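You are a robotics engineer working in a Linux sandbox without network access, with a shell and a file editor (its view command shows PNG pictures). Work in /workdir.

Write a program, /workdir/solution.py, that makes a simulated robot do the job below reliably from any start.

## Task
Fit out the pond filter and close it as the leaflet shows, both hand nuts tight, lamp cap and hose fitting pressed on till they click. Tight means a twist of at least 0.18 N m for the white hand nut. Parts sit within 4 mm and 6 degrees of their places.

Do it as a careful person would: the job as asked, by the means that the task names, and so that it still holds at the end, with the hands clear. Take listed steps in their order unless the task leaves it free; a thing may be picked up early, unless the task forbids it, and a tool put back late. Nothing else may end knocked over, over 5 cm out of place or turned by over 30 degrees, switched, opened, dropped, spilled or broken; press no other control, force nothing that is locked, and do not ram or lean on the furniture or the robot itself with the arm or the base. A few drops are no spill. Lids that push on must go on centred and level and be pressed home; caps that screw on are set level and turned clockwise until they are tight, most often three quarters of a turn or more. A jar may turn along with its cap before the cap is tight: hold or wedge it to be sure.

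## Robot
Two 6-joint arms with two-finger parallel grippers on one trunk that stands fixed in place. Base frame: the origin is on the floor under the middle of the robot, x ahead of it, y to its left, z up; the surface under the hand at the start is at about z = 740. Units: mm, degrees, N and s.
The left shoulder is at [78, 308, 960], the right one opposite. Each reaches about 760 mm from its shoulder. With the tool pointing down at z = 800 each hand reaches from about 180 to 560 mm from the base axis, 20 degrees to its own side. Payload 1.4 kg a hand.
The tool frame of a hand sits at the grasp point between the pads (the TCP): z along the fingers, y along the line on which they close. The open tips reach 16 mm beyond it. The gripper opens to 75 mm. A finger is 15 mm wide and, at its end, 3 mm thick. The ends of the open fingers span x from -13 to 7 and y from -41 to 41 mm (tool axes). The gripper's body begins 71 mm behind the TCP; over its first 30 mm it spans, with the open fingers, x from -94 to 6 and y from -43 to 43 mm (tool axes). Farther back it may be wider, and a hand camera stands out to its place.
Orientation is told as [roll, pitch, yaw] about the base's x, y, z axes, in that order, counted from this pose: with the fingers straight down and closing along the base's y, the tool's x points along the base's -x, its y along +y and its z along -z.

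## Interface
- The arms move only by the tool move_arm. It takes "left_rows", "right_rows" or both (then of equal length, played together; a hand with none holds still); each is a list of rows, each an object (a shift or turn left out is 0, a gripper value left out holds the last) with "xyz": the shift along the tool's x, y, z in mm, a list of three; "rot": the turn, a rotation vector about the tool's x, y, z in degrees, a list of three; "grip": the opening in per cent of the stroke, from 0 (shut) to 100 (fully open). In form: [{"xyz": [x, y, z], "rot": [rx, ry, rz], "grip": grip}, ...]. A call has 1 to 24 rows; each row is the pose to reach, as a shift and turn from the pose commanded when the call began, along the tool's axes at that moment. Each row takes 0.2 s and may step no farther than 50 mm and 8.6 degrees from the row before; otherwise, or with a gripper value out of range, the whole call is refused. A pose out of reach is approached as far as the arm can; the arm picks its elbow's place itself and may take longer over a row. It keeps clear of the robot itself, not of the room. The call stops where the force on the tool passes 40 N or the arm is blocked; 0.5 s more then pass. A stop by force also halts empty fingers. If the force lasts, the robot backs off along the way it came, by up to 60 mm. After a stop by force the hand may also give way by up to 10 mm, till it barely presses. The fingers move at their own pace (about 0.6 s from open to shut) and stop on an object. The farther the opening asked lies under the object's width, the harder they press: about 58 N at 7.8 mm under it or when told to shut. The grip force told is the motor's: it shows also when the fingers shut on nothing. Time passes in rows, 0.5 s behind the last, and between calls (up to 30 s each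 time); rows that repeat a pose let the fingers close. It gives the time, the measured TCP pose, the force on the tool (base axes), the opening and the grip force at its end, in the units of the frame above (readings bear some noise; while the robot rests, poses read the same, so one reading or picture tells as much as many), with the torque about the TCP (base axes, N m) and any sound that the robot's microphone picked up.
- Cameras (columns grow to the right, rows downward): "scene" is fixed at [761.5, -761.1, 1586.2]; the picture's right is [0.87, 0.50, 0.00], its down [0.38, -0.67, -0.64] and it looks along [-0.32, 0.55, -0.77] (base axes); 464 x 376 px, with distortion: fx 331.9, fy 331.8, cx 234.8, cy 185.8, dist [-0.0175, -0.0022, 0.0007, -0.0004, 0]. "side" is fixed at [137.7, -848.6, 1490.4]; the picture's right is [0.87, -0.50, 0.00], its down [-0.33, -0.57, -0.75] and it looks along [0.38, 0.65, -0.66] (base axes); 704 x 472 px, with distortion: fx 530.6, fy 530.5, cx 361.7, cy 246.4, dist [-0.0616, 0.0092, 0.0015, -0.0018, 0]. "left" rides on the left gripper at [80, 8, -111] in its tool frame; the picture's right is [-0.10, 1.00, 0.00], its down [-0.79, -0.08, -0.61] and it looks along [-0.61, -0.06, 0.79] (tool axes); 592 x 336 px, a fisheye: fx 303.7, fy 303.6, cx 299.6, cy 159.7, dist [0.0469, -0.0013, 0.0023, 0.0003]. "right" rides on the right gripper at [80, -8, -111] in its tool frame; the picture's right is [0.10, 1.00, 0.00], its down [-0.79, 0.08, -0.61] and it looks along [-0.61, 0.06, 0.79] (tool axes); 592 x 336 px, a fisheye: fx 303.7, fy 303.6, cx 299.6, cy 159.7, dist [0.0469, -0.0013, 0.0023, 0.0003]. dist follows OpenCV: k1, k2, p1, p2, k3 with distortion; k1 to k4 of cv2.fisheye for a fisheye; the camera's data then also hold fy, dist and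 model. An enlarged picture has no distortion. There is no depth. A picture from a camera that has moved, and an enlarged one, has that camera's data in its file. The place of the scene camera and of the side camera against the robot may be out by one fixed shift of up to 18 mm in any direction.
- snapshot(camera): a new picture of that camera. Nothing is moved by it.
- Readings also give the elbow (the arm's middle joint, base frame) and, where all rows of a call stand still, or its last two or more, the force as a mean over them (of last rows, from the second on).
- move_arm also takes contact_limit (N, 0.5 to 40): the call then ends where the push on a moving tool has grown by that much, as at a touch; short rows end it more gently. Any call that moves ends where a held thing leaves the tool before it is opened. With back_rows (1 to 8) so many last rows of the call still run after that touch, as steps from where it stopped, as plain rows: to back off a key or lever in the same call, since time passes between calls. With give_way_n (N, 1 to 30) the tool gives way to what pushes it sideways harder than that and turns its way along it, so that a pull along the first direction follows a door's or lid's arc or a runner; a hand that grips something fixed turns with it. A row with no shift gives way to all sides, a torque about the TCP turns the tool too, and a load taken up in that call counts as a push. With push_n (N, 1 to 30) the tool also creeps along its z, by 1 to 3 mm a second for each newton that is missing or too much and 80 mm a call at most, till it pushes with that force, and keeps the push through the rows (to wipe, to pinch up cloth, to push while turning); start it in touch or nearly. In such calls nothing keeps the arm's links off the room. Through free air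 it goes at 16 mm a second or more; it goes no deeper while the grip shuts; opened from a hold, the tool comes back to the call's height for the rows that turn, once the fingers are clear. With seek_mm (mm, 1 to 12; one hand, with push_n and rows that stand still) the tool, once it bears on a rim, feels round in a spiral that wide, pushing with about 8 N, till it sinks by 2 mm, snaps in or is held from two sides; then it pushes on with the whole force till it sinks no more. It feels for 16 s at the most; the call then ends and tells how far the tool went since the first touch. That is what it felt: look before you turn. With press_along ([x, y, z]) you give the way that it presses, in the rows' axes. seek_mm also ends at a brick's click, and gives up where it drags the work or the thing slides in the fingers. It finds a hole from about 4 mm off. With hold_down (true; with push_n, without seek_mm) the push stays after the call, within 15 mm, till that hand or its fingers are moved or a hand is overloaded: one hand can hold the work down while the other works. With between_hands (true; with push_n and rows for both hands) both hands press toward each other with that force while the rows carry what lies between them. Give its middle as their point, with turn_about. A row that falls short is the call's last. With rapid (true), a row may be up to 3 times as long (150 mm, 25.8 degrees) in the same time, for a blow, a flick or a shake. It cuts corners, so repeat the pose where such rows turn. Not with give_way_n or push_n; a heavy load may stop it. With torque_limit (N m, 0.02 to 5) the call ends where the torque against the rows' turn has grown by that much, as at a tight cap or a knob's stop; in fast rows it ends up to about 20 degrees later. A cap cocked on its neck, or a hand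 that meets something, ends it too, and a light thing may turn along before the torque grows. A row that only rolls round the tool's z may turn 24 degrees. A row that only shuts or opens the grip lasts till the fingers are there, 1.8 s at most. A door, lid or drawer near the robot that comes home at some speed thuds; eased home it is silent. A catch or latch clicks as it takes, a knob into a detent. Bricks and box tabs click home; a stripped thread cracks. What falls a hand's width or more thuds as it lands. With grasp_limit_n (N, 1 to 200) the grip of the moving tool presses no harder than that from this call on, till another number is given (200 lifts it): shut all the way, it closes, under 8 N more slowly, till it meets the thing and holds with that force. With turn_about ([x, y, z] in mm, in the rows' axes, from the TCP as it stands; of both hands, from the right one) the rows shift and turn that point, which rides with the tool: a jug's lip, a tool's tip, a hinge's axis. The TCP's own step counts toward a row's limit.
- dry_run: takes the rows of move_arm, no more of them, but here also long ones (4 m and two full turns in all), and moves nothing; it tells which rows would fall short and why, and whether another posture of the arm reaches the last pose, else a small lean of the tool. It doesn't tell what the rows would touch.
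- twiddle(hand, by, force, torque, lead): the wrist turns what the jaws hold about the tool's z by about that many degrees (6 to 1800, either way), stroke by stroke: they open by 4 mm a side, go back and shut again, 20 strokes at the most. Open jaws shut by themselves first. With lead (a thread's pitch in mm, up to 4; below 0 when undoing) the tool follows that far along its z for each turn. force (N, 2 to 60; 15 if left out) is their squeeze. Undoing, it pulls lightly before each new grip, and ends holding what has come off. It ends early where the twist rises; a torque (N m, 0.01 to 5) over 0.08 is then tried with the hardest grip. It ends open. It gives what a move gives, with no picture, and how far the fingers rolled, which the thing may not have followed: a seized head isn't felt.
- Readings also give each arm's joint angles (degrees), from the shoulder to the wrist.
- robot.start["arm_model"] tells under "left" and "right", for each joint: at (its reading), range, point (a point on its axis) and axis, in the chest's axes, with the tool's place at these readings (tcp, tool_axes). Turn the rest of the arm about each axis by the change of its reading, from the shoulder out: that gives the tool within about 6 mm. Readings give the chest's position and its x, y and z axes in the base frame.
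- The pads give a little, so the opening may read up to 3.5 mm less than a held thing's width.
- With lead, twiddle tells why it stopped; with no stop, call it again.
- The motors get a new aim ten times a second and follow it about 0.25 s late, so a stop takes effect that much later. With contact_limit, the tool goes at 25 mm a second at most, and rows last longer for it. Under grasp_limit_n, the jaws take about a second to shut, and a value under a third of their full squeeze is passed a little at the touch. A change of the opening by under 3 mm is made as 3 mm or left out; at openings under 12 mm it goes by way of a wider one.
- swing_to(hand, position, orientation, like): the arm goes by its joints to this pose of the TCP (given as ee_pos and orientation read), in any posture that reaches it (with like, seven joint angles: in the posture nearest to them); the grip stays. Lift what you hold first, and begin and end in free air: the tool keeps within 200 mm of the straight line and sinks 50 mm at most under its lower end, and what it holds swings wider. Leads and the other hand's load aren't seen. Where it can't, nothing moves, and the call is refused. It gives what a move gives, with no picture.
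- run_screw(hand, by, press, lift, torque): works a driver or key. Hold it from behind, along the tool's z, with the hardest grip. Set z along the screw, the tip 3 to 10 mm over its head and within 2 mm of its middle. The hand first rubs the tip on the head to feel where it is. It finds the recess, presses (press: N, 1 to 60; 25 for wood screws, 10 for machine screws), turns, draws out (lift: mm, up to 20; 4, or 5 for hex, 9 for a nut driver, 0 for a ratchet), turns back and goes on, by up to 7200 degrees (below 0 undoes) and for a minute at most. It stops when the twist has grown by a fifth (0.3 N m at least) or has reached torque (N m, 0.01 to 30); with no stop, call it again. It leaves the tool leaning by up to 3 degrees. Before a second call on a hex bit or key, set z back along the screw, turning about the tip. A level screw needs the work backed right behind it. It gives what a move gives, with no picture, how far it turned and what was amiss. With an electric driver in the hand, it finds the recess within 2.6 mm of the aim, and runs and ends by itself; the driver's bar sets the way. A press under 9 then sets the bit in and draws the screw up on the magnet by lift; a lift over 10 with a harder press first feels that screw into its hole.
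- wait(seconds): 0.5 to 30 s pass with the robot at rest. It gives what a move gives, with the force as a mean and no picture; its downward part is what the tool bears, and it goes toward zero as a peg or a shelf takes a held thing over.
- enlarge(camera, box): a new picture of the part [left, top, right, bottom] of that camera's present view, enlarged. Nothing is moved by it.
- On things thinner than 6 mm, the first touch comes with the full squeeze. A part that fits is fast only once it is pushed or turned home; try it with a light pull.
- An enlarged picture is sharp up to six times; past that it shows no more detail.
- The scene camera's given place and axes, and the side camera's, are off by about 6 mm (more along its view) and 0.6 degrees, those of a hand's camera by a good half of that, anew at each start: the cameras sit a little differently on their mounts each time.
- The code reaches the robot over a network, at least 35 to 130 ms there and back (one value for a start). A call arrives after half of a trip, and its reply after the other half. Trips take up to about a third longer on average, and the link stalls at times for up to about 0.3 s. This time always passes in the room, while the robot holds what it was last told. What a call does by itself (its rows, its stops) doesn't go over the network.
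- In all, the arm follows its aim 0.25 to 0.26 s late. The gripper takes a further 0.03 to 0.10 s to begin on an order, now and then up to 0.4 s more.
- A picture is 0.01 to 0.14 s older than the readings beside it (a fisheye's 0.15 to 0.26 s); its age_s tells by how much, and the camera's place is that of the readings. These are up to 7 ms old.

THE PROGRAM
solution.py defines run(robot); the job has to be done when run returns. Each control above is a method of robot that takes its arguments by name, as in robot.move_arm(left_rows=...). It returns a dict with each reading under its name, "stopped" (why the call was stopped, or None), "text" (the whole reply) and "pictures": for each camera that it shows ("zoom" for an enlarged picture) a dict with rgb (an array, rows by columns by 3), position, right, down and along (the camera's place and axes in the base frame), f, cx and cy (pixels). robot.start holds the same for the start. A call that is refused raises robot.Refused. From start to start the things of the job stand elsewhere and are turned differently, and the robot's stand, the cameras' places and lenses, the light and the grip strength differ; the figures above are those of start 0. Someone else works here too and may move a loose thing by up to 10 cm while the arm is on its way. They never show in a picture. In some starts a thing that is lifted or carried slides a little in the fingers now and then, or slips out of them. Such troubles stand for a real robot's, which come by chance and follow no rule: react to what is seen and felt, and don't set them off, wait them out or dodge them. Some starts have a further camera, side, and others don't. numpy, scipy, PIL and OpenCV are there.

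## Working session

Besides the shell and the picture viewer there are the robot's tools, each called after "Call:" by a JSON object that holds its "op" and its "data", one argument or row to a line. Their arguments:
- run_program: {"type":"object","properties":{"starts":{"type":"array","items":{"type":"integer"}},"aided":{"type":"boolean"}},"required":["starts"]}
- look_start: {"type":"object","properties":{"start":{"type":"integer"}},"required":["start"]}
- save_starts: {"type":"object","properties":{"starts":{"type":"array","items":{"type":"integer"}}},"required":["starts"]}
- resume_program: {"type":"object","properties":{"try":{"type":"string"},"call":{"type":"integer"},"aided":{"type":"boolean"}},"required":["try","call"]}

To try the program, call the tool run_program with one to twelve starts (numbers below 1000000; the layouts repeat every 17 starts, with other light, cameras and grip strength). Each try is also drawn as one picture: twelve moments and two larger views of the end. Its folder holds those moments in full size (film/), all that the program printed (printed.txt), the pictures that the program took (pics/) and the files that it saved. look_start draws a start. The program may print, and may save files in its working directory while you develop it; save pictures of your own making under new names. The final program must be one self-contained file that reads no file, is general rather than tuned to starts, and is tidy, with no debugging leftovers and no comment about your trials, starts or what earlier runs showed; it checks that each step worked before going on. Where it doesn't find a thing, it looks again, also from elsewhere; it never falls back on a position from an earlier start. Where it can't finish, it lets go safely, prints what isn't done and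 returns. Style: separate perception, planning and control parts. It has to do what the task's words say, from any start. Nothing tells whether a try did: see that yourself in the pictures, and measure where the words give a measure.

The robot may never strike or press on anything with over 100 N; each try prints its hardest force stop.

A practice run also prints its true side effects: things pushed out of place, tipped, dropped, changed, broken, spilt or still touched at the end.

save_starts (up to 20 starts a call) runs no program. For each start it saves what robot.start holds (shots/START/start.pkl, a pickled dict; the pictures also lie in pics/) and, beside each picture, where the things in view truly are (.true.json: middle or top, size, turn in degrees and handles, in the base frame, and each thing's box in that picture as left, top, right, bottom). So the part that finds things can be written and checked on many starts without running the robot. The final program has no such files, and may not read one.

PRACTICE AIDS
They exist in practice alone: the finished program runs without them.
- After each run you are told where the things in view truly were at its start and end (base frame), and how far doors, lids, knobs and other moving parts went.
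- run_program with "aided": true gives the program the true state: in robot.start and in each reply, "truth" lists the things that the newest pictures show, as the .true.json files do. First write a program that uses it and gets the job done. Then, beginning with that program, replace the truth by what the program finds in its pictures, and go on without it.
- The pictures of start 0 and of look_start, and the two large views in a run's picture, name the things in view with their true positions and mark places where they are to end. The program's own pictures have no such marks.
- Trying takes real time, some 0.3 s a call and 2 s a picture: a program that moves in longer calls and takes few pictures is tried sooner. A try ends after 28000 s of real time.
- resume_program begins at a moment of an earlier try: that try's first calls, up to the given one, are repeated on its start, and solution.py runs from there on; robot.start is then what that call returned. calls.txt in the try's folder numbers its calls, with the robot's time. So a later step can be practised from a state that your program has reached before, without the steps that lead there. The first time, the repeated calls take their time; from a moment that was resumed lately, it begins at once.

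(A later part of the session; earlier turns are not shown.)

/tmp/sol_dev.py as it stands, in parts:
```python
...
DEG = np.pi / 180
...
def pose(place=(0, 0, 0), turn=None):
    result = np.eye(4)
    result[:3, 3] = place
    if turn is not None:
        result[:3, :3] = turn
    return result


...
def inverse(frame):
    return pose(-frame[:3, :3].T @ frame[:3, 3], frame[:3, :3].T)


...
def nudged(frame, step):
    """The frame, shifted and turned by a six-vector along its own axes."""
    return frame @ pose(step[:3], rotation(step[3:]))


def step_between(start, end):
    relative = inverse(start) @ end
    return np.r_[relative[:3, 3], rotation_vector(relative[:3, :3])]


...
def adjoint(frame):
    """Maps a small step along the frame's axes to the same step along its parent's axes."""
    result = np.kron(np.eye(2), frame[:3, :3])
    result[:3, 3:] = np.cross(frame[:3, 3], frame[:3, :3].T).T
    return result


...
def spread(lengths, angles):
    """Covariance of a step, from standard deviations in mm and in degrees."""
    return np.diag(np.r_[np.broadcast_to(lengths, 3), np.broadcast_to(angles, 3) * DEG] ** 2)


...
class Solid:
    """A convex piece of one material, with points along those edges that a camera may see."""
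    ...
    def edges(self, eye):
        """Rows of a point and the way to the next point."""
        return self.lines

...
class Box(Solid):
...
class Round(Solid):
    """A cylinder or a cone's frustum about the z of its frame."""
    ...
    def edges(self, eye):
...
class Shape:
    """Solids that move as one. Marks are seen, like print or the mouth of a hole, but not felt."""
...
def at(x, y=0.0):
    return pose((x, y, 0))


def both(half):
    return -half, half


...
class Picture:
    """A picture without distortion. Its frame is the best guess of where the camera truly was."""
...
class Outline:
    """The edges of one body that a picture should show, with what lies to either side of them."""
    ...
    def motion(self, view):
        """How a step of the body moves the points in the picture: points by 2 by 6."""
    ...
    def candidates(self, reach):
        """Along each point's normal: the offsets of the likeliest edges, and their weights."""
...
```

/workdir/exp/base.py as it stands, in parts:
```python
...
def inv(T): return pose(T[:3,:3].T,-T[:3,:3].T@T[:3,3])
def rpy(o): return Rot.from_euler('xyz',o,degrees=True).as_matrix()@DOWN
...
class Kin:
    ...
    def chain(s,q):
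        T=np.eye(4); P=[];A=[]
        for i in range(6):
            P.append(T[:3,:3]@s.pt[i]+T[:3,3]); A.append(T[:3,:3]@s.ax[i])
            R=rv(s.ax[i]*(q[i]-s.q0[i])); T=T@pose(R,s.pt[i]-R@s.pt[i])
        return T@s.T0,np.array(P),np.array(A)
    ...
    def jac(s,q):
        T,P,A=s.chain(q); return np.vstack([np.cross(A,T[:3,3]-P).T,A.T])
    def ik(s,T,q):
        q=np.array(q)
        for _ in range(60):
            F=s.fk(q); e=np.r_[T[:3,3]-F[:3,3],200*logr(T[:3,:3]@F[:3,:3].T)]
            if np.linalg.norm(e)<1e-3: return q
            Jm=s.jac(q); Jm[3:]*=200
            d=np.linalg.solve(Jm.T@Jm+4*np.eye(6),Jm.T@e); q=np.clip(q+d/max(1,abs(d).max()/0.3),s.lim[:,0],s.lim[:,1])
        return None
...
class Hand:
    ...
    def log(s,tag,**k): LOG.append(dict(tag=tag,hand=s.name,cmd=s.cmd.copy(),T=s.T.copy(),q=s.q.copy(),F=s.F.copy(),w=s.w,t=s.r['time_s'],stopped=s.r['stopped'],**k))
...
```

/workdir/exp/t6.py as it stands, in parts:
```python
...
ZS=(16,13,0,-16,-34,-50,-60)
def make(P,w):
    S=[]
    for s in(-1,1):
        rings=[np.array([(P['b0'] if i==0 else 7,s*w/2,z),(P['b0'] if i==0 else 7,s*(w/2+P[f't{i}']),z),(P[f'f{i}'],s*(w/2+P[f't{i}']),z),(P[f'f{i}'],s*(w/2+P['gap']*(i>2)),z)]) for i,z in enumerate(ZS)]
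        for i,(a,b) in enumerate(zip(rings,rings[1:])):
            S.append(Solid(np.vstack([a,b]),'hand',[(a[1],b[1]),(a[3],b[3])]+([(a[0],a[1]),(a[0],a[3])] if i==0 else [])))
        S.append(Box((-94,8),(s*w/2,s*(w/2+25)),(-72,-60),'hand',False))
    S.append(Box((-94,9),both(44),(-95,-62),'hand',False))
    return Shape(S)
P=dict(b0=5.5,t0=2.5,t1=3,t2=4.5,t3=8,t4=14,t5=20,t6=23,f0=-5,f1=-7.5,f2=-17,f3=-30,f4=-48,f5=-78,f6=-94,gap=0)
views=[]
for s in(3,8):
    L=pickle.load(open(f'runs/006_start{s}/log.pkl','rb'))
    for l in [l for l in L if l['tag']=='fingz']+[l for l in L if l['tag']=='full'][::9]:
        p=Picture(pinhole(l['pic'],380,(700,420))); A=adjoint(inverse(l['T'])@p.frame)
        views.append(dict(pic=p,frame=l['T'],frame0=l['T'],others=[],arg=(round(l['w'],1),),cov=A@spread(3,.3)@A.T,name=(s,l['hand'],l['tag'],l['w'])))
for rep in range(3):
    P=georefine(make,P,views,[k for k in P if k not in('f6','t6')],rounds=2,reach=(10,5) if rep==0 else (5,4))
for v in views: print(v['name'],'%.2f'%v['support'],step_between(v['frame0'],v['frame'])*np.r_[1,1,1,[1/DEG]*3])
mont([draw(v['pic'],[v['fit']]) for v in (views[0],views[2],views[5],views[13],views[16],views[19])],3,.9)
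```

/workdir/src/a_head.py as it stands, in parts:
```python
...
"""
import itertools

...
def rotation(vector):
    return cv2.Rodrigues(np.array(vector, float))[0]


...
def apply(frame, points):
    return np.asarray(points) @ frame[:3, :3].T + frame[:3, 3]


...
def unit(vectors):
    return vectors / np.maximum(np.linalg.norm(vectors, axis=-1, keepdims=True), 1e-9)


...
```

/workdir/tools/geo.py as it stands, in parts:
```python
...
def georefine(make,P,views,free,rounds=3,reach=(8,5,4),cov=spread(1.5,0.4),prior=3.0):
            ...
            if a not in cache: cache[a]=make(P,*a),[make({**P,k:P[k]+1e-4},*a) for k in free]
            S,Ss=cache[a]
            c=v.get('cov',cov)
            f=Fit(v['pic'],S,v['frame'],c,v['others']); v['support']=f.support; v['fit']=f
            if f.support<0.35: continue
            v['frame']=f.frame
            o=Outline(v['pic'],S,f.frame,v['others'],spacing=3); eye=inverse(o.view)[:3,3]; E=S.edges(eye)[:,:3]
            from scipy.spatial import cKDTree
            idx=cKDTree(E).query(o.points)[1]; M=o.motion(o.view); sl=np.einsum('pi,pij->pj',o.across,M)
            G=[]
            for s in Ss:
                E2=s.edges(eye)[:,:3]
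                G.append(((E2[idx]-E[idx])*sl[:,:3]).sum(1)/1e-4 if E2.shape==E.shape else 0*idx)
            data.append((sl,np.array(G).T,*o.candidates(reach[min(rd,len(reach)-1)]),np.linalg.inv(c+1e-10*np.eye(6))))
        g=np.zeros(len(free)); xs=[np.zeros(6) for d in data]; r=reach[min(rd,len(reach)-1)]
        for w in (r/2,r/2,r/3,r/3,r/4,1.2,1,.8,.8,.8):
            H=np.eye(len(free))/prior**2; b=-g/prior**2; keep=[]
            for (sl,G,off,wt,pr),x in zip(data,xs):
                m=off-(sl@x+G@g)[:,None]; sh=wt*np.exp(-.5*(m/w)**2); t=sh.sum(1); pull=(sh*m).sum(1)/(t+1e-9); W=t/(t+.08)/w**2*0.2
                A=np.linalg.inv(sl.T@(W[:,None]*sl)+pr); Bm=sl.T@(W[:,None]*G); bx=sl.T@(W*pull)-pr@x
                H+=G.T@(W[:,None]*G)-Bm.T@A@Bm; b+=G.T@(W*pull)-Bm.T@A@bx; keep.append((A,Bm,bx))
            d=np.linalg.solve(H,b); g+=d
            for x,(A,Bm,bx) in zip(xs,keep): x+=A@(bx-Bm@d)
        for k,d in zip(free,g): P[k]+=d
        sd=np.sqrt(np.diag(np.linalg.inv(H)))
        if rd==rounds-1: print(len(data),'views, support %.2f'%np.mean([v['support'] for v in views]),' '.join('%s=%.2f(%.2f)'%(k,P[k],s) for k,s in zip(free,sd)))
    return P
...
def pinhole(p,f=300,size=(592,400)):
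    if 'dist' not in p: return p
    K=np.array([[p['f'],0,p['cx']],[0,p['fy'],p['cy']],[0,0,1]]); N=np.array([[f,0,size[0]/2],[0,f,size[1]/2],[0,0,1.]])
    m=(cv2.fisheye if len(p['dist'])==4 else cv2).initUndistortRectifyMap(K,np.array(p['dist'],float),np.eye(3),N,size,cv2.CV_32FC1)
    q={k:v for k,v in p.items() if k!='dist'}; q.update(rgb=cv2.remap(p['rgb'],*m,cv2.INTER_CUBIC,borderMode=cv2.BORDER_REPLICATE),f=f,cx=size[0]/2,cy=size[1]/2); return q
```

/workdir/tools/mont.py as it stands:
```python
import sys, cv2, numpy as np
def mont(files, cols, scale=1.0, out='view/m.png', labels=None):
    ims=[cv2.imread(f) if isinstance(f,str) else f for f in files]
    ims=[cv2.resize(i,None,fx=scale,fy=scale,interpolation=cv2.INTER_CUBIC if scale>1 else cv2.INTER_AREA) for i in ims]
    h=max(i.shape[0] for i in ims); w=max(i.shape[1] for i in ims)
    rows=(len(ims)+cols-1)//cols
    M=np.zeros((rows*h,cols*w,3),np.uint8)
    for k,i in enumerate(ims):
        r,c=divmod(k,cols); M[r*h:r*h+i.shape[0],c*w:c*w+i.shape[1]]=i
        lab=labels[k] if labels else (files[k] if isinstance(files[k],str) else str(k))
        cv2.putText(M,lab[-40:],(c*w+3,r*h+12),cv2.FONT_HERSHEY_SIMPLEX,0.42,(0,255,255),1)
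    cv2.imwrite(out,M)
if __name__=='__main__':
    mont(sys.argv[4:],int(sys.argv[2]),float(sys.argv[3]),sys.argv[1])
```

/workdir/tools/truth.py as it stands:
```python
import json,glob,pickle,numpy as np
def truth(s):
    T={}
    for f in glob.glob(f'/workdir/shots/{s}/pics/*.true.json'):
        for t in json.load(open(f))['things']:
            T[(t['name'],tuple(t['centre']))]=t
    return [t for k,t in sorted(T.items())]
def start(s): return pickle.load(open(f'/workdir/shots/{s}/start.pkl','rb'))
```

View /workdir/view/m.png

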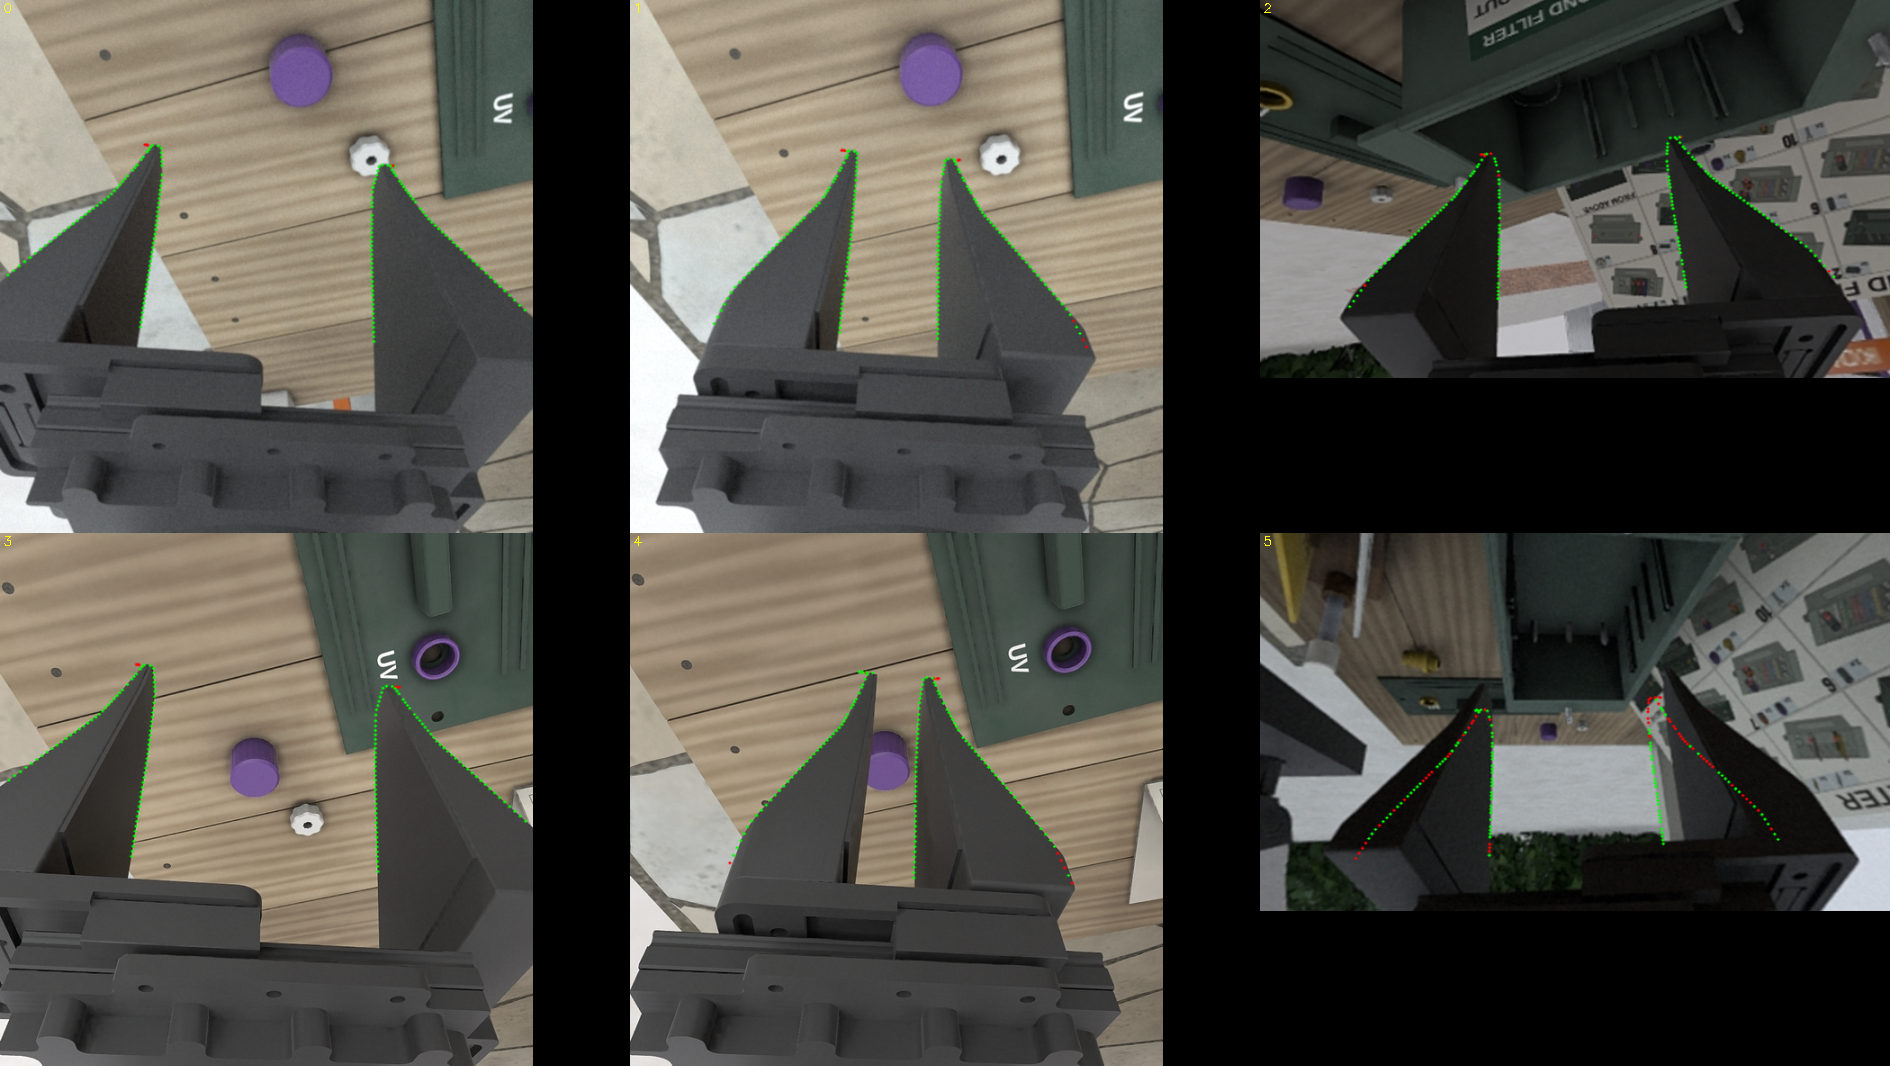

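```bash
cd /workdir; cat >> tools/geo.py <<'E'
def grouped(make,P,views,free,reach=(5,4,4),prior=3.0):
    """views share a step per v['group'] (in the body's axes); v['cov'] is the prior of the step about v['frame0']."""
    from scipy.spatial import cKDTree
    P=dict(P); gs=sorted({v['group'] for v in views}); n=len(free); N=n+6*len(gs)
    for r in reach:
        data=[]; cache={}
        for v in views:
            a=v.get('arg',())
            if a not in cache: cache[a]=make(P,*a),[make({**P,k:P[k]+1e-4},*a) for k in free]
            S,Ss=cache[a]; o=Outline(v['pic'],S,v['frame'],v['others'],spacing=3); eye=inverse(o.view)[:3,3]; E=S.edges(eye)[:,:3]
            idx=cKDTree(E).query(o.points)[1]; sl=np.einsum('pi,pij->pj',o.across,o.motion(o.view)); A=np.zeros((len(sl),N))
            for k,s in enumerate(Ss):
                E2=s.edges(eye)[:,:3]
                if E2.shape==E.shape: A[:,k]=((E2[idx]-E[idx])*sl[:,:3]).sum(1)/1e-4
            j=n+6*gs.index(v['group']); A[:,j:j+6]=sl; data.append((A,*o.candidates(r))); v['outline']=o
        A,off,wt=(np.vstack(d) for d in zip(*data)); pr=np.eye(N)/prior**2; x0=np.zeros(N)
        for v in views:
            j=n+6*gs.index(v['group']); pr[j:j+6,j:j+6]=np.linalg.inv(v['cov']+1e-10*np.eye(6)); x0[j:j+6]=step_between(v['frame0'],v['frame'])
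        x=np.zeros(N)
        for w in (r/2,r/2,r/3,r/3,r/4,1.2,1,.8,.8,.8):
            m=off-(A@x)[:,None]; sh=wt*np.exp(-.5*(m/w)**2); t=sh.sum(1); pull=(sh*m).sum(1)/(t+1e-9); W=t/(t+.08)/w**2*0.2
            H=A.T@(W[:,None]*A)+pr; x+=np.linalg.solve(H,A.T@(W*pull)-pr@(x+x0))
        for k,d in zip(free,x): P[k]+=d
        for v in views: j=n+6*gs.index(v['group']); v['frame']=nudged(v['frame'],x[j:j+6])
    print('inl %.2f'%np.mean(t>.1),' '.join('%s=%.2f(%.2f)'%(k,P[k],s) for k,s in zip(free,np.sqrt(np.diag(np.linalg.inv(H))))))
    return P
E
python3 - <<'E'
s=open('/workdir/exp/t6.py').read()
s=s.replace("def make(P,w):\n","def make(P,w):\n    w=w+P['w']\n").replace("gap=0)","gap=1,w=0)").replace("t0=2.5,t1=3,t2=4.5,t3=8,t4=14,t5=20","t0=2,t1=2.5,t2=4.5,t3=8,t4=15.5,t5=22").replace("f2=-17,f3=-30,f4=-48","f2=-18.7,f3=-33,f4=-45")
s=s.replace("+[l for l in L if l['tag']=='full'][::9]","").replace("name=(s,","group=s,name=(s,")
s=s[:s.index('for rep in')]+'''
for s in(3,8):
    V=[v for v in views if v['group']==s]; f=Fit(V[0]['pic'],make(P,*V[0]['arg']),V[0]['frame'],V[0]['cov'],[]); d=inverse(V[0]['frame'])@f.frame
    for v in V: v['frame']=v['frame']@d
P=grouped(make,P,views,[k for k in P if k not in('f6','t6','t0','f5')],reach=(6,5,4,4,4))
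for v in views[::5]: print(step_between(v['frame0'],v['frame'])*np.r_[1,1,1,[1/DEG]*3])
D=[]
for s in range(17):
    st=start(s)
    for h in('left','right'):
        p=Picture(pinhole(st['pictures'][h],380,(700,420))); T=base.pose(base.rpy(st[h+'_orientation']),st[h+'_ee_pos']); A=adjoint(inverse(T)@p.frame)
        f=Fit(p,make(P,75),T,A@spread(3,.3)@A.T,[]); d=step_between(T,f.frame)*np.r_[1,1,1,[1/DEG]*3]; D.append(np.r_[d,f.support])
D=np.array(D); print(D[:,6]); D=D[D[:,6]>.85]; print(D.mean(0),D.std(0),len(D))
for h in('left','right'):
    Ms=[inverse(base.pose(base.rpy(start(s)[h+'_orientation']),start(s)[h+'_ee_pos']))@Picture(start(s)['pictures'][h]).told for s in range(17)]
    print(np.mean(Ms,0).round(4).tolist(),np.std(Ms,0).max(0))
'''
open('/workdir/exp/t6.py','w').write(s)
E
python3 exp/t6.py
```

```text
inl 0.89 b0=5.71(0.21) t1=2.49(0.14) t2=4.56(0.11) t3=8.22(0.13) t4=16.04(0.16) t5=22.71(0.13) f0=-4.78(1.52) f1=-8.10(0.67) f2=-18.97(0.46) f3=-34.41(0.77) f4=-44.77(1.31) gap=1.20(0.13) w=0.21(0.11)
[-4.19  1.65  5.55 -0.29 -0.02 -0.41]
[ 3.28 -0.13  1.1   0.01 -0.1   0.12]
[0.95 0.93 0.96 0.96 0.94 0.92 0.94 0.87 0.98 0.93 0.96 0.89 0.94 0.92 0.94 0.95 0.97 0.92 0.97 0.94 0.97 0.96 0.97 0.83 0.97 0.92 0.97 0.91 0.95 0.91 0.94
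 0.95 0.98 0.92]
[0.87 0.47 0.07 0.12 0.12 0.05 0.94] [2.39 2.07 3.26 0.18 0.2  0.19 0.03] 33
[[-0.0975, -0.7869, -0.6093, 80.3476], [0.9952, -0.077, -0.0599, 8.0361], [0.0002, -0.6122, 0.7907, -110.6558], [0.0, 0.0, 0.0, 1.0]] [0.   0.   0.   0.63]
[[0.0978, -0.7868, -0.6095, 80.5902], [0.9952, 0.0773, 0.0599, -7.9688], [0.0, -0.6124, 0.7906, -110.5799], [0.0, 0.0, 0.0, 1.0]] [0.  0.  0.  0.7]
```

```bash
cd /workdir
cat > /tmp/a.py <<'E'
import sys; sys.path[:0]=['/workdir/tools','/workdir/exp']
from truth import start
import base, numpy as np
np.set_printoptions(precision=3,suppress=True,linewidth=160)
for s,h in((0,'left'),(5,'right')):
    st=start(s); m=st['arm_model'][h]; print(m if s==0 else '', st['chest position'])
    k=base.Kin(m,np.array([0,0,960.])); T,P,A=k.chain(np.radians([0,0,90,90,90,0])); print(np.c_[P,A]); print(T)
    T,P,A=k.chain(np.radians([0,0,90,0,90,0])); print(np.c_[P,A]); print(T)
print([start(s)['chest position'] for s in range(17)])
E
python3 /tmp/a.py
```

```text
{'at': [-25.04, 6.47, 0.0, 94.62, 79.66, 91.01, -24.43], 'range': [[-148.0, 173.0], [-88.0, 118.0], [0.0, 0.0], [2.0, 175.0], [-88.0, 88.0], [2.0, 178.0], [-118.0, 118.0]], 'point': [[60.0, 300.0, -40.9], [78.1, 308.4, 0.0], [78.1, 308.4, 0.0], [105.1, 321.0, 262.3], [333.4, 427.7, 274.1], [368.3, 444.0, 199.6], [331.8, 427.7, 164.8]], 'axis': [[0.0, 0.0, -1.0], [-0.4232, 0.906, 0.0], [0.0, 0.0, 0.0], [-0.4232, 0.906, 0.0], [-0.4232, 0.906, 0.0], [0.906, 0.4232, -0.0131], [0.0193, -0.0105, 0.9998]], 'slides': [False, False, False, False, False, False, False], 'tcp': [285.3, 428.6, 34.7], 'tool_axes': [[-0.9998, -0.0105, 0.0192], [-0.0103, 0.9999, 0.0107], [-0.0193, 0.0105, -0.9998]]} [0.1, -0.1, 959.8]
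[[  60.     300.     919.1      0.       0.      -1.   ]
 [  79.954  299.95   960.       0.       1.       0.   ]
 [  80.003  299.939 1223.987    0.       1.      -0.   ]
 [ 325.031  299.983 1284.04     0.       1.      -0.   ]
 [ 364.522  299.979 1210.05     1.      -0.      -0.   ]
 [ 325.012  300.037 1174.723   -0.      -0.       1.   ]]
[[  -1.       0.       0.     281.035]
 [   0.       1.       0.     300.036]
 [  -0.       0.      -1.    1043.746]
 [   0.       0.       0.       1.   ]]
[[  60.     300.     919.1      0.       0.      -1.   ]
 [  79.954  299.95   960.       0.       1.       0.   ]
 [  80.003  299.939 1223.987    0.       1.      -0.   ]
 [ 325.031  299.983 1284.04     0.       1.      -0.   ]
 [ 399.02   299.978 1323.53     0.      -0.       1.   ]
 [ 434.347  300.032 1284.021   -1.      -0.      -0.   ]]
[[   0.      -0.       1.     565.324]
 [   0.       1.       0.     300.025]
 [  -1.       0.       0.    1240.044]
 [   0.       0.       0.       1.   ]]
 [-0.0, -0.1, 960.0]
[[  60.    -300.     919.1      0.       0.       1.   ]
 [  80.026 -299.978  960.      -0.       1.       0.   ]
 [  79.94  -299.956 1224.002   -0.       1.      -0.   ]
 [ 325.044 -299.947 1283.965   -0.       1.      -0.   ]
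 [ 364.461 -299.971 1209.984   -1.      -0.       0.   ]
 [ 325.035 -299.965 1174.656   -0.       0.      -1.   ]]
[[  -1.      -0.      -0.     280.997]
 [  -0.       1.       0.    -300.039]
 [   0.       0.      -1.    1043.691]
 [   0.       0.       0.       1.   ]]
[[  60.    -300.     919.1      0.       0.       1.   ]
 [  80.026 -299.978  960.      -0.       1.       0.   ]
 [  79.94  -299.956 1224.002   -0.       1.      -0.   ]
 [ 325.044 -299.947 1283.965   -0.       1.      -0.   ]
 [ 399.026 -299.97  1323.383   -0.      -0.      -1.   ]
 [ 434.353 -299.965 1283.956    1.       0.      -0.   ]]
[[  -0.      -0.       1.     565.318]
 [  -0.       1.       0.    -300.037]
 [  -1.      -0.      -0.    1239.918]
 [   0.       0.       0.       1.   ]]
[[0.1, -0.1, 959.8], [0.2, -0.1, 960.0], [-0.0, -0.0, 960.0], [-0.0, 0.1, 959.8], [0.1, -0.0, 960.0], [-0.0, -0.1, 960.0], [-0.0, -0.1, 960.1], [0.1, -0.0, 959.9], [-0.0, -0.1, 960.0], [-0.0, -0.0, 960.1], [-0.2, 0.2, 960.0], [-0.1, 0.1, 960.0], [0.1, -0.2, 960.1], [-0.0, 0.2, 960.1], [-0.2, -0.0, 960.0], [0.2, -0.0, 960.1], [0.1, 0.2, 959.9]]
```

```bash
cd /workdir; cat > /tmp/a.py <<'E'
import sys; sys.path[:0]=['/workdir/tools','/workdir/exp']
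from dev import *
import base
L=pickle.load(open('runs/006_start3/log.pkl','rb'))
for h in('left','right'):
  for tag in('full','zoom'):
    Ms=[inverse(l['T'])@Picture(l['pic']).told for l in L if l['tag']==tag and l['hand']==h]
    D=np.array([step_between(Ms[0],M) for M in Ms])*np.r_[1,1,1,[1/DEG]*3]
    print(h,tag,np.mean(Ms,0)[:3,3],D.std(0))
l=[l for l in L if l['tag']=='zoom'][3]; print({k:(v.tolist() if hasattr(v,'tolist') else v) for k,v in l['pic'].items() if k!='rgb'})
l=[l for l in L if l['tag']=='full'][3]; print({k:(v.tolist() if hasattr(v,'tolist') else v) for k,v in l['pic'].items() if k!='rgb'})
kin=base.Kin(L[0]['start']['arm_model']['left'],np.array([0,0,960.]))
D=[];F=[]
for l in L:
    if l['tag']=='move' and l['hand']=='left' and 'qc' in l:
        q=kin.ik(l['T'],l['q']); D.append(np.r_[(q-l['q'])/DEG,(l['qc']-q)/DEG]); F.append(kin.jac(q).T@np.r_[l['F'][:3]/1000,l['F'][3:]])
D=np.array(D); F=np.array(F); print(D[:,:6].std(0)); print(np.c_[D[:,6:],F][:14])
for j in range(6): print(j,np.polyfit(D[:,6+j]*DEG,F[:,j],1),np.corrcoef(D[:,6+j],F[:,j])[0,1])
E
python3 /tmp/a.py
```

```text
left full [  80.66    7.6  -110.87] [0.36 0.27 0.27 0.04 0.05 0.04]
left zoom [  80.66    7.6  -110.87] [0.38 0.27 0.26 0.05 0.05 0.04]
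right full [  80.24   -8.38 -110.58] [0.39 0.31 0.29 0.04 0.05 0.03]
right zoom [  80.24   -8.38 -110.57] [0.39 0.32 0.29 0.04 0.05 0.03]
{'position': [468.5, 251.0, 1061.9], 'right': [0.9458, -0.3242, 0.017], 'down': [-0.2461, -0.6819, 0.6889], 'along': [-0.2118, -0.6557, -0.7247], 'f': 606.7, 'cx': 254.1, 'cy': 323.2, 'age_s': 0.231}
{'position': [468.5, 251.0, 1061.9], 'right': [0.9458, -0.3242, 0.017], 'down': [-0.2461, -0.6819, 0.6889], 'along': [-0.2118, -0.6557, -0.7247], 'f': 303.7, 'cx': 299.6, 'cy': 159.7, 'fy': 303.6, 'dist': [0.0469, -0.0013, 0.0023, 0.0003], 'model': 'fisheye', 'age_s': 0.207}
[0.04 0.06 0.06 0.06 0.05 0.05]
[[ 0.1  -1.28  0.64 -1.22  1.23  0.84  0.17 -0.16 -1.41 -1.03 -0.16  0.04]
 [-0.49  1.39 -1.48  1.48 -1.22 -0.72  0.54  0.64  2.    1.38 -0.16  0.19]
 [ 0.46  1.26 -1.58  1.25  1.26  0.92 -0.58  0.81  1.74  0.99  0.18 -0.24]
 [-0.49  1.47 -1.24  1.16 -1.06 -0.9  -0.22  0.37  1.59  1.41  0.03  0.31]
 [-0.27 -1.38  0.74 -0.88 -1.21 -0.2  -0.1  -0.49 -1.75 -1.29  0.   -0.2 ]
 [ 0.23 -1.38  0.46 -0.78  1.36  0.77 -0.17 -0.28 -1.41 -1.09  0.09 -0.2 ]
 [-0.37  1.15 -1.04  0.96  0.36  0.99  0.5   0.42  1.92  1.74 -0.07 -0.28]
 [ 0.11  1.38 -1.3  -0.8   1.4   0.74 -0.3   0.76  1.9   1.65 -0.04 -0.33]
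 [-0.46 -1.65  0.3  -0.61 -1.26 -0.81  0.22 -0.67 -2.16 -1.68 -0.   -0.23]
 [ 0.37  1.32 -0.76  0.68  1.13  0.75  0.03  1.2   2.22  1.87 -0.02 -0.36]
 [ 0.34 -1.97  1.28 -1.58  1.17 -0.96  0.19 -0.53 -2.   -1.67 -0.01  0.29]
 [-0.24  1.41  0.73 -1.42 -1.3  -0.73  0.49 -0.65 -0.19  0.21 -0.13  0.06]
 [-0.3   1.52 -1.48  1.48 -1.13  0.79  0.25  1.13  2.31  1.64  0.22 -0.35]
 [ 0.46 -1.85  0.83 -0.91  1.05 -0.82 -0.1  -0.36 -1.56 -1.19  0.11 -0.22]]
0 [-23.03  -0.04] -0.41479964784304885
1 [20.11  0.22] 0.782095902684875
2 [-82.87  -0.3 ] -0.9215626584636063
3 [42.91 -0.14] 0.6238889796026026
4 [-0.93  0.01] -0.15249970210475125
5 [-6.54 -0.05] -0.4433845605310059
```

```bash
cd /workdir; git init -q 2>/dev/null; printf 'runs\nshots\nview\npics\nstart0\n__pycache__\n' > .gitignore
cat > src/c_robot.py <<'E'

# The finger's profile in the tool's axes: z, thickness, and x of its slanted edge.
FINGER = ((16, 2, -5), (13, 2.5, -8), (0, 4.5, -19), (-16, 8.2, -34), (-34, 16, -46), (-50, 22.7, -75), (-62, 24, -94))
FINGER_BACK = 7.0
STROKE = 75.0


@functools.lru_cache(maxsize=64)
def hand_shape(opening):
    solids = [Box((-94, 9), both(42), (-95, -62), "hand", sharp=False),
              Round(29, (-200, -95), "hand", at(-44), sharp=False),
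              Box((-15, 72), both(9), (-128, -118), "hand", sharp=False)]
    for side in (-1, 1):
        rings = []
        for z, thickness, front in FINGER:
            back, inner = min(FINGER_BACK, 21.6 - z), side * (opening / 2 + 0.1)
            rings.append(np.array([(back, inner, z), (back, inner + side * thickness, z),
                                   (front, inner + side * thickness, z), (front, inner + side * 1.2 * (z < 0), z)]))
        for lower, upper in zip(rings, rings[1:]):
            lines = [(lower[1], upper[1]), (lower[3], upper[3])] if upper[0, 2] > -60 else []
            tip = [(lower[0], lower[1]), (lower[0], lower[3])] if lower is rings[0] else []
            solids.append(Solid(np.vstack([lower, upper]), "hand", lines + tip))
        solids.append(Box((-94, 9), (side * opening / 2, side * (opening / 2 + 25)), (-74, -60), "hand", sharp=False))
    return Shape(solids)


@functools.lru_cache(maxsize=64)
def hand_balls(opening):
    """Rows of a centre and a radius, in the tool's axes, that together fill the hand."""
    balls = [(x, y, -80, 16) for x in (-80, -56, -32, -6) for y in (-28, 0, 28)]
    balls += [(-44, 0, z, 31) for z in (-108, -135)] + [(-80, 0, -102, 18)]
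    balls += [(87, y, -120, 17) for y in both(7)] + [(x, 0, -122, 11) for x in (0, 20, 40, 60)]
    levels, thicknesses, fronts = np.array(FINGER[::-1], float).T
    for z, count in ((14.5, 3), (9, 4), (2, 5), (-6, 5), (-16, 5), (-27, 4), (-40, 4), (-59, 5)):
        radius = np.interp(z, levels, thicknesses) / 2 + 0.3
        for x in np.linspace(np.interp(z, levels, fronts) + radius, FINGER_BACK - radius + 0.5, count):
            balls += [(x, y, z, radius) for y in both(opening / 2 + radius)]
    return np.array(balls, float)


def rod(start, end, radius, material):
    way = np.subtract(end, start)
    across = unit(np.cross(way, Y))
    frame = pose(start, np.column_stack([across, np.cross(unit(way), across), unit(way)]))
    return Round(radius, (0, np.linalg.norm(way)), material, frame, sharp=False)


# By the number of the joint that carries them: the arm's links as seen, and balls that fill them.
LINK_SHAPES = {1: Shape([rod((0, 0, -30), (0, 0, 300), 38, "any")]),
               2: Shape([rod((-20, 0, 55), (275, 0, 60), 36, "any")]),
               3: Shape([rod((-10, 0, 0), (60, 0, 0), 34, "hand"), rod((74, 0, -30), (74, 0, 98), 34, "hand")])}
LINK_BALLS = {1: np.array([(0, 0, z, 48) for z in (60, 130, 200, 264)], float),
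              2: np.array([(x, 0, 60, 42) for x in (20, 65, 110, 155, 200, 245)], float),
              3: np.array([(74, 0, 0, 42), (74, 0, 68, 45)], float)}
TRUNK = Shape([Box((-100, 125), both(400), (830, 895), "hand", sharp=False),
               Round(45, (895, 1700), "hand", sharp=False)])
E
git mv -k src/c_shapes.py src/c_things.py 2>/dev/null || mv src/c_shapes.py src/c_things.py; ls src; [ -f src/c_shapes.py ] && mv src/c_shapes.py src/c_things.py
sed -i 's/^import itertools/import functools\nimport itertools/' src/a_head.py
cat > src/a_kinematics.py <<'E'

def turns(axis, angles):
    """Rotation matrices about one axis, for an array of angles."""
    cross = np.cross(np.eye(3), axis)
    angles = np.asarray(angles)[..., None, None]
    return np.eye(3) + np.sin(angles) * cross + (1 - np.cos(angles)) * (cross @ cross)


def wrapped(angles):
    return (angles + np.pi) % (2 * np.pi) - np.pi


class Chain:
    """An arm's kinematics. Its angles count from the posture with the upper arm up and the hand ahead."""

    ZERO = np.array([0, 0, 90, 0, 90, 0]) * DEG
    AXES = np.array([Z, Y, Y, Y, Z, X])
    TOOL = np.column_stack([-Z, Y, X])
    LEAST_BEND = 14 * DEG

    def __init__(self, model, chest):
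        ranges = np.array(model["range"]) * DEG
        self.used = np.flatnonzero(ranges[:, 1] > ranges[:, 0])
        motion, points, axes = np.eye(4), [], []
        for joint, zero in zip(self.used, self.ZERO):
            point, axis = np.add(model["point"][joint], chest), unit(np.array(model["axis"][joint]))
            points.append(apply(motion, point))
            axes.append(motion[:3, :3] @ axis)
            motion = motion @ pose(point, rotation(axis * (zero - model["at"][joint] * DEG))) @ pose(-point)
        self.signs = np.sign((axes * self.AXES).sum(1))
        self.base = np.r_[points[0][:2], points[1][2]]
        wrist = (points[4][0], 0, points[5][2])
        path = [self.base, *points[1:4], wrist, wrist, apply(motion, np.add(model["tcp"], chest))]
        self.links = np.diff(path, axis=0) * [1, 0, 1]
        self.upper, self.fore = (complex(link[0], link[2]) for link in self.links[1:3])
        self.limits = np.sort((ranges[self.used] - self.ZERO[:, None]) * self.signs[:, None], axis=1)
        self.limits[2, 0] = self.LEAST_BEND - np.angle(self.upper / self.fore)

    def frames(self, angles):
        """The frames of the six joints and of the tool, for one posture or for many."""
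        angles = np.asarray(angles)
        result = np.zeros(angles.shape[:-1] + (7, 4, 4))
        result[..., 3, 3] = 1
        turn, place = np.eye(3), self.base
        for joint in range(6):
            turn = turn @ turns(self.AXES[joint], angles[..., joint])
            result[..., joint, :3, :3], result[..., joint, :3, 3] = turn, place
            place = place + turn @ self.links[joint]
        result[..., 6, :3, :3], result[..., 6, :3, 3] = turn @ self.TOOL, place
        return result

    def tool(self, angles):
        return self.frames(angles)[..., 6, :, :]

    def jacobian(self, angles):
        """The tool's step along its own axes for each joint's turn."""
        frames = self.frames(angles)
        axes = np.einsum("jab,jb->ja", frames[:6, :3, :3], self.AXES)
        shifts = np.cross(axes, frames[6, :3, 3] - frames[:6, :3, 3])
        return np.vstack([(shifts @ frames[6, :3, :3]).T, (axes @ frames[6, :3, :3]).T])

    def solve(self, tools):
        """The posture, elbow up, for one tool pose or for many. Check it with room()."""
        hand = tools[..., :3, :3] @ self.TOOL.T
        wrist = tools[..., :3, 3] - hand @ self.links[5] - self.base
        heading = np.arctan2(wrist[..., 1], wrist[..., 0])
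        hand = turns(Z, -heading) @ hand
        pitch = np.arctan2(-hand[..., 2, 0], hand[..., 0, 0])
        reach = (np.hypot(wrist[..., 0], wrist[..., 1]) - self.links[0, 0] + 1j * wrist[..., 2]
                 - self.links[3, 0] * np.exp(-1j * pitch))
        cosine = (abs(reach) ** 2 - abs(self.upper) ** 2 - abs(self.fore) ** 2) / (2 * abs(self.upper * self.fore))
        elbow = np.arccos(np.clip(cosine, -1, 1)) - np.angle(self.upper / self.fore)
        shoulder = np.angle((self.upper + self.fore * np.exp(-1j * elbow)) / reach)
        return np.stack([heading, shoulder, elbow, wrapped(pitch - shoulder - elbow),
                         np.arcsin(np.clip(hand[..., 1, 0], -1, 1)), np.arctan2(-hand[..., 1, 2], hand[..., 1, 1])], -1)

    def room(self, angles):
        """The angle by which the posture keeps clear of the joints' limits."""
        return np.minimum(angles - self.limits[:, 0], self.limits[:, 1] - angles).min(-1)

    def read(self, joint_readings, tool):
        """The posture that agrees best with the rounded readings of the joints and of the tool."""
        angles = (np.array(joint_readings)[self.used] * DEG - self.ZERO) * self.signs
        weights = 1 / np.r_[[0.08] * 3, [0.06 * DEG] * 3]
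        rows = np.vstack([self.jacobian(angles) * weights[:, None], np.eye(6) / (0.05 * DEG)])
        misses = np.r_[step_between(self.tool(angles), tool) * weights, np.zeros(6)]
        return angles + np.linalg.lstsq(rows, misses, rcond=None)[0]

E
cat > /tmp/a.py <<'E'
import sys; sys.path[:0]=['/workdir/tools','/workdir/exp']
from dev import *
import base
L=pickle.load(open('runs/006_start3/log.pkl','rb')); st=L[0]['start']
for h in('left','right'):
    c=Chain(st['arm_model'][h],np.round(st['chest position'])); print(c.base,c.links.ravel(),c.signs,c.limits.ravel()/DEG)
    D=[]
    for l in L:
        if l['tag']=='move' and l['hand']==h:
            a=c.read(np.insert(l['q']/DEG,2,0),l['T']); D.append(np.r_[step_between(c.tool(a),l['T'])*np.r_[1,1,1,[1/DEG]*3],(c.solve(c.tool(a))-a).max(),(a-(l['q']-c.ZERO)*c.signs)/DEG])
    print(np.mean(D,0),np.std(D,0))
E
python3 /tmp/a.py
```

```text
a_head.py
b_solids.py
c_robot.py
c_things.py
d_vision.py
[ 60. 300. 960.] [ 19.96   0.     0.     0.04  -0.   263.99 245.05   0.    60.03  73.96  -0.     0.01   0.     0.     0.   166.35   0.   -44.08] [-1.  1.  1.  1.  1. -1.] [-173.    148.    -88.    118.    -62.23   85.    -88.     88.    -88.     88.   -118.    118.  ]
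[-0.   -0.   -0.   -0.    0.   -0.01  0.   -0.    0.   -0.   -0.   -0.   -0.01] [0.02 0.01 0.02 0.03 0.03 0.03 0.   0.03 0.03 0.02 0.02 0.02 0.02]
[  60. -300.  960.] [ 20.01  -0.     0.    -0.08   0.   264.02 245.09  -0.    59.97  73.97   0.    -0.03   0.     0.     0.   166.35  -0.   -44.  ] [ 1.  1.  1.  1. -1.  1.] [-148.    173.    -88.    118.    -62.27   85.    -88.     88.    -88.     88.   -118.    118.  ]
[-0.   -0.   -0.    0.    0.01 -0.    0.    0.   -0.    0.    0.01 -0.   -0.  ] [0.01 0.02 0.01 0.03 0.03 0.02 0.   0.02 0.03 0.03 0.02 0.02 0.02]
```

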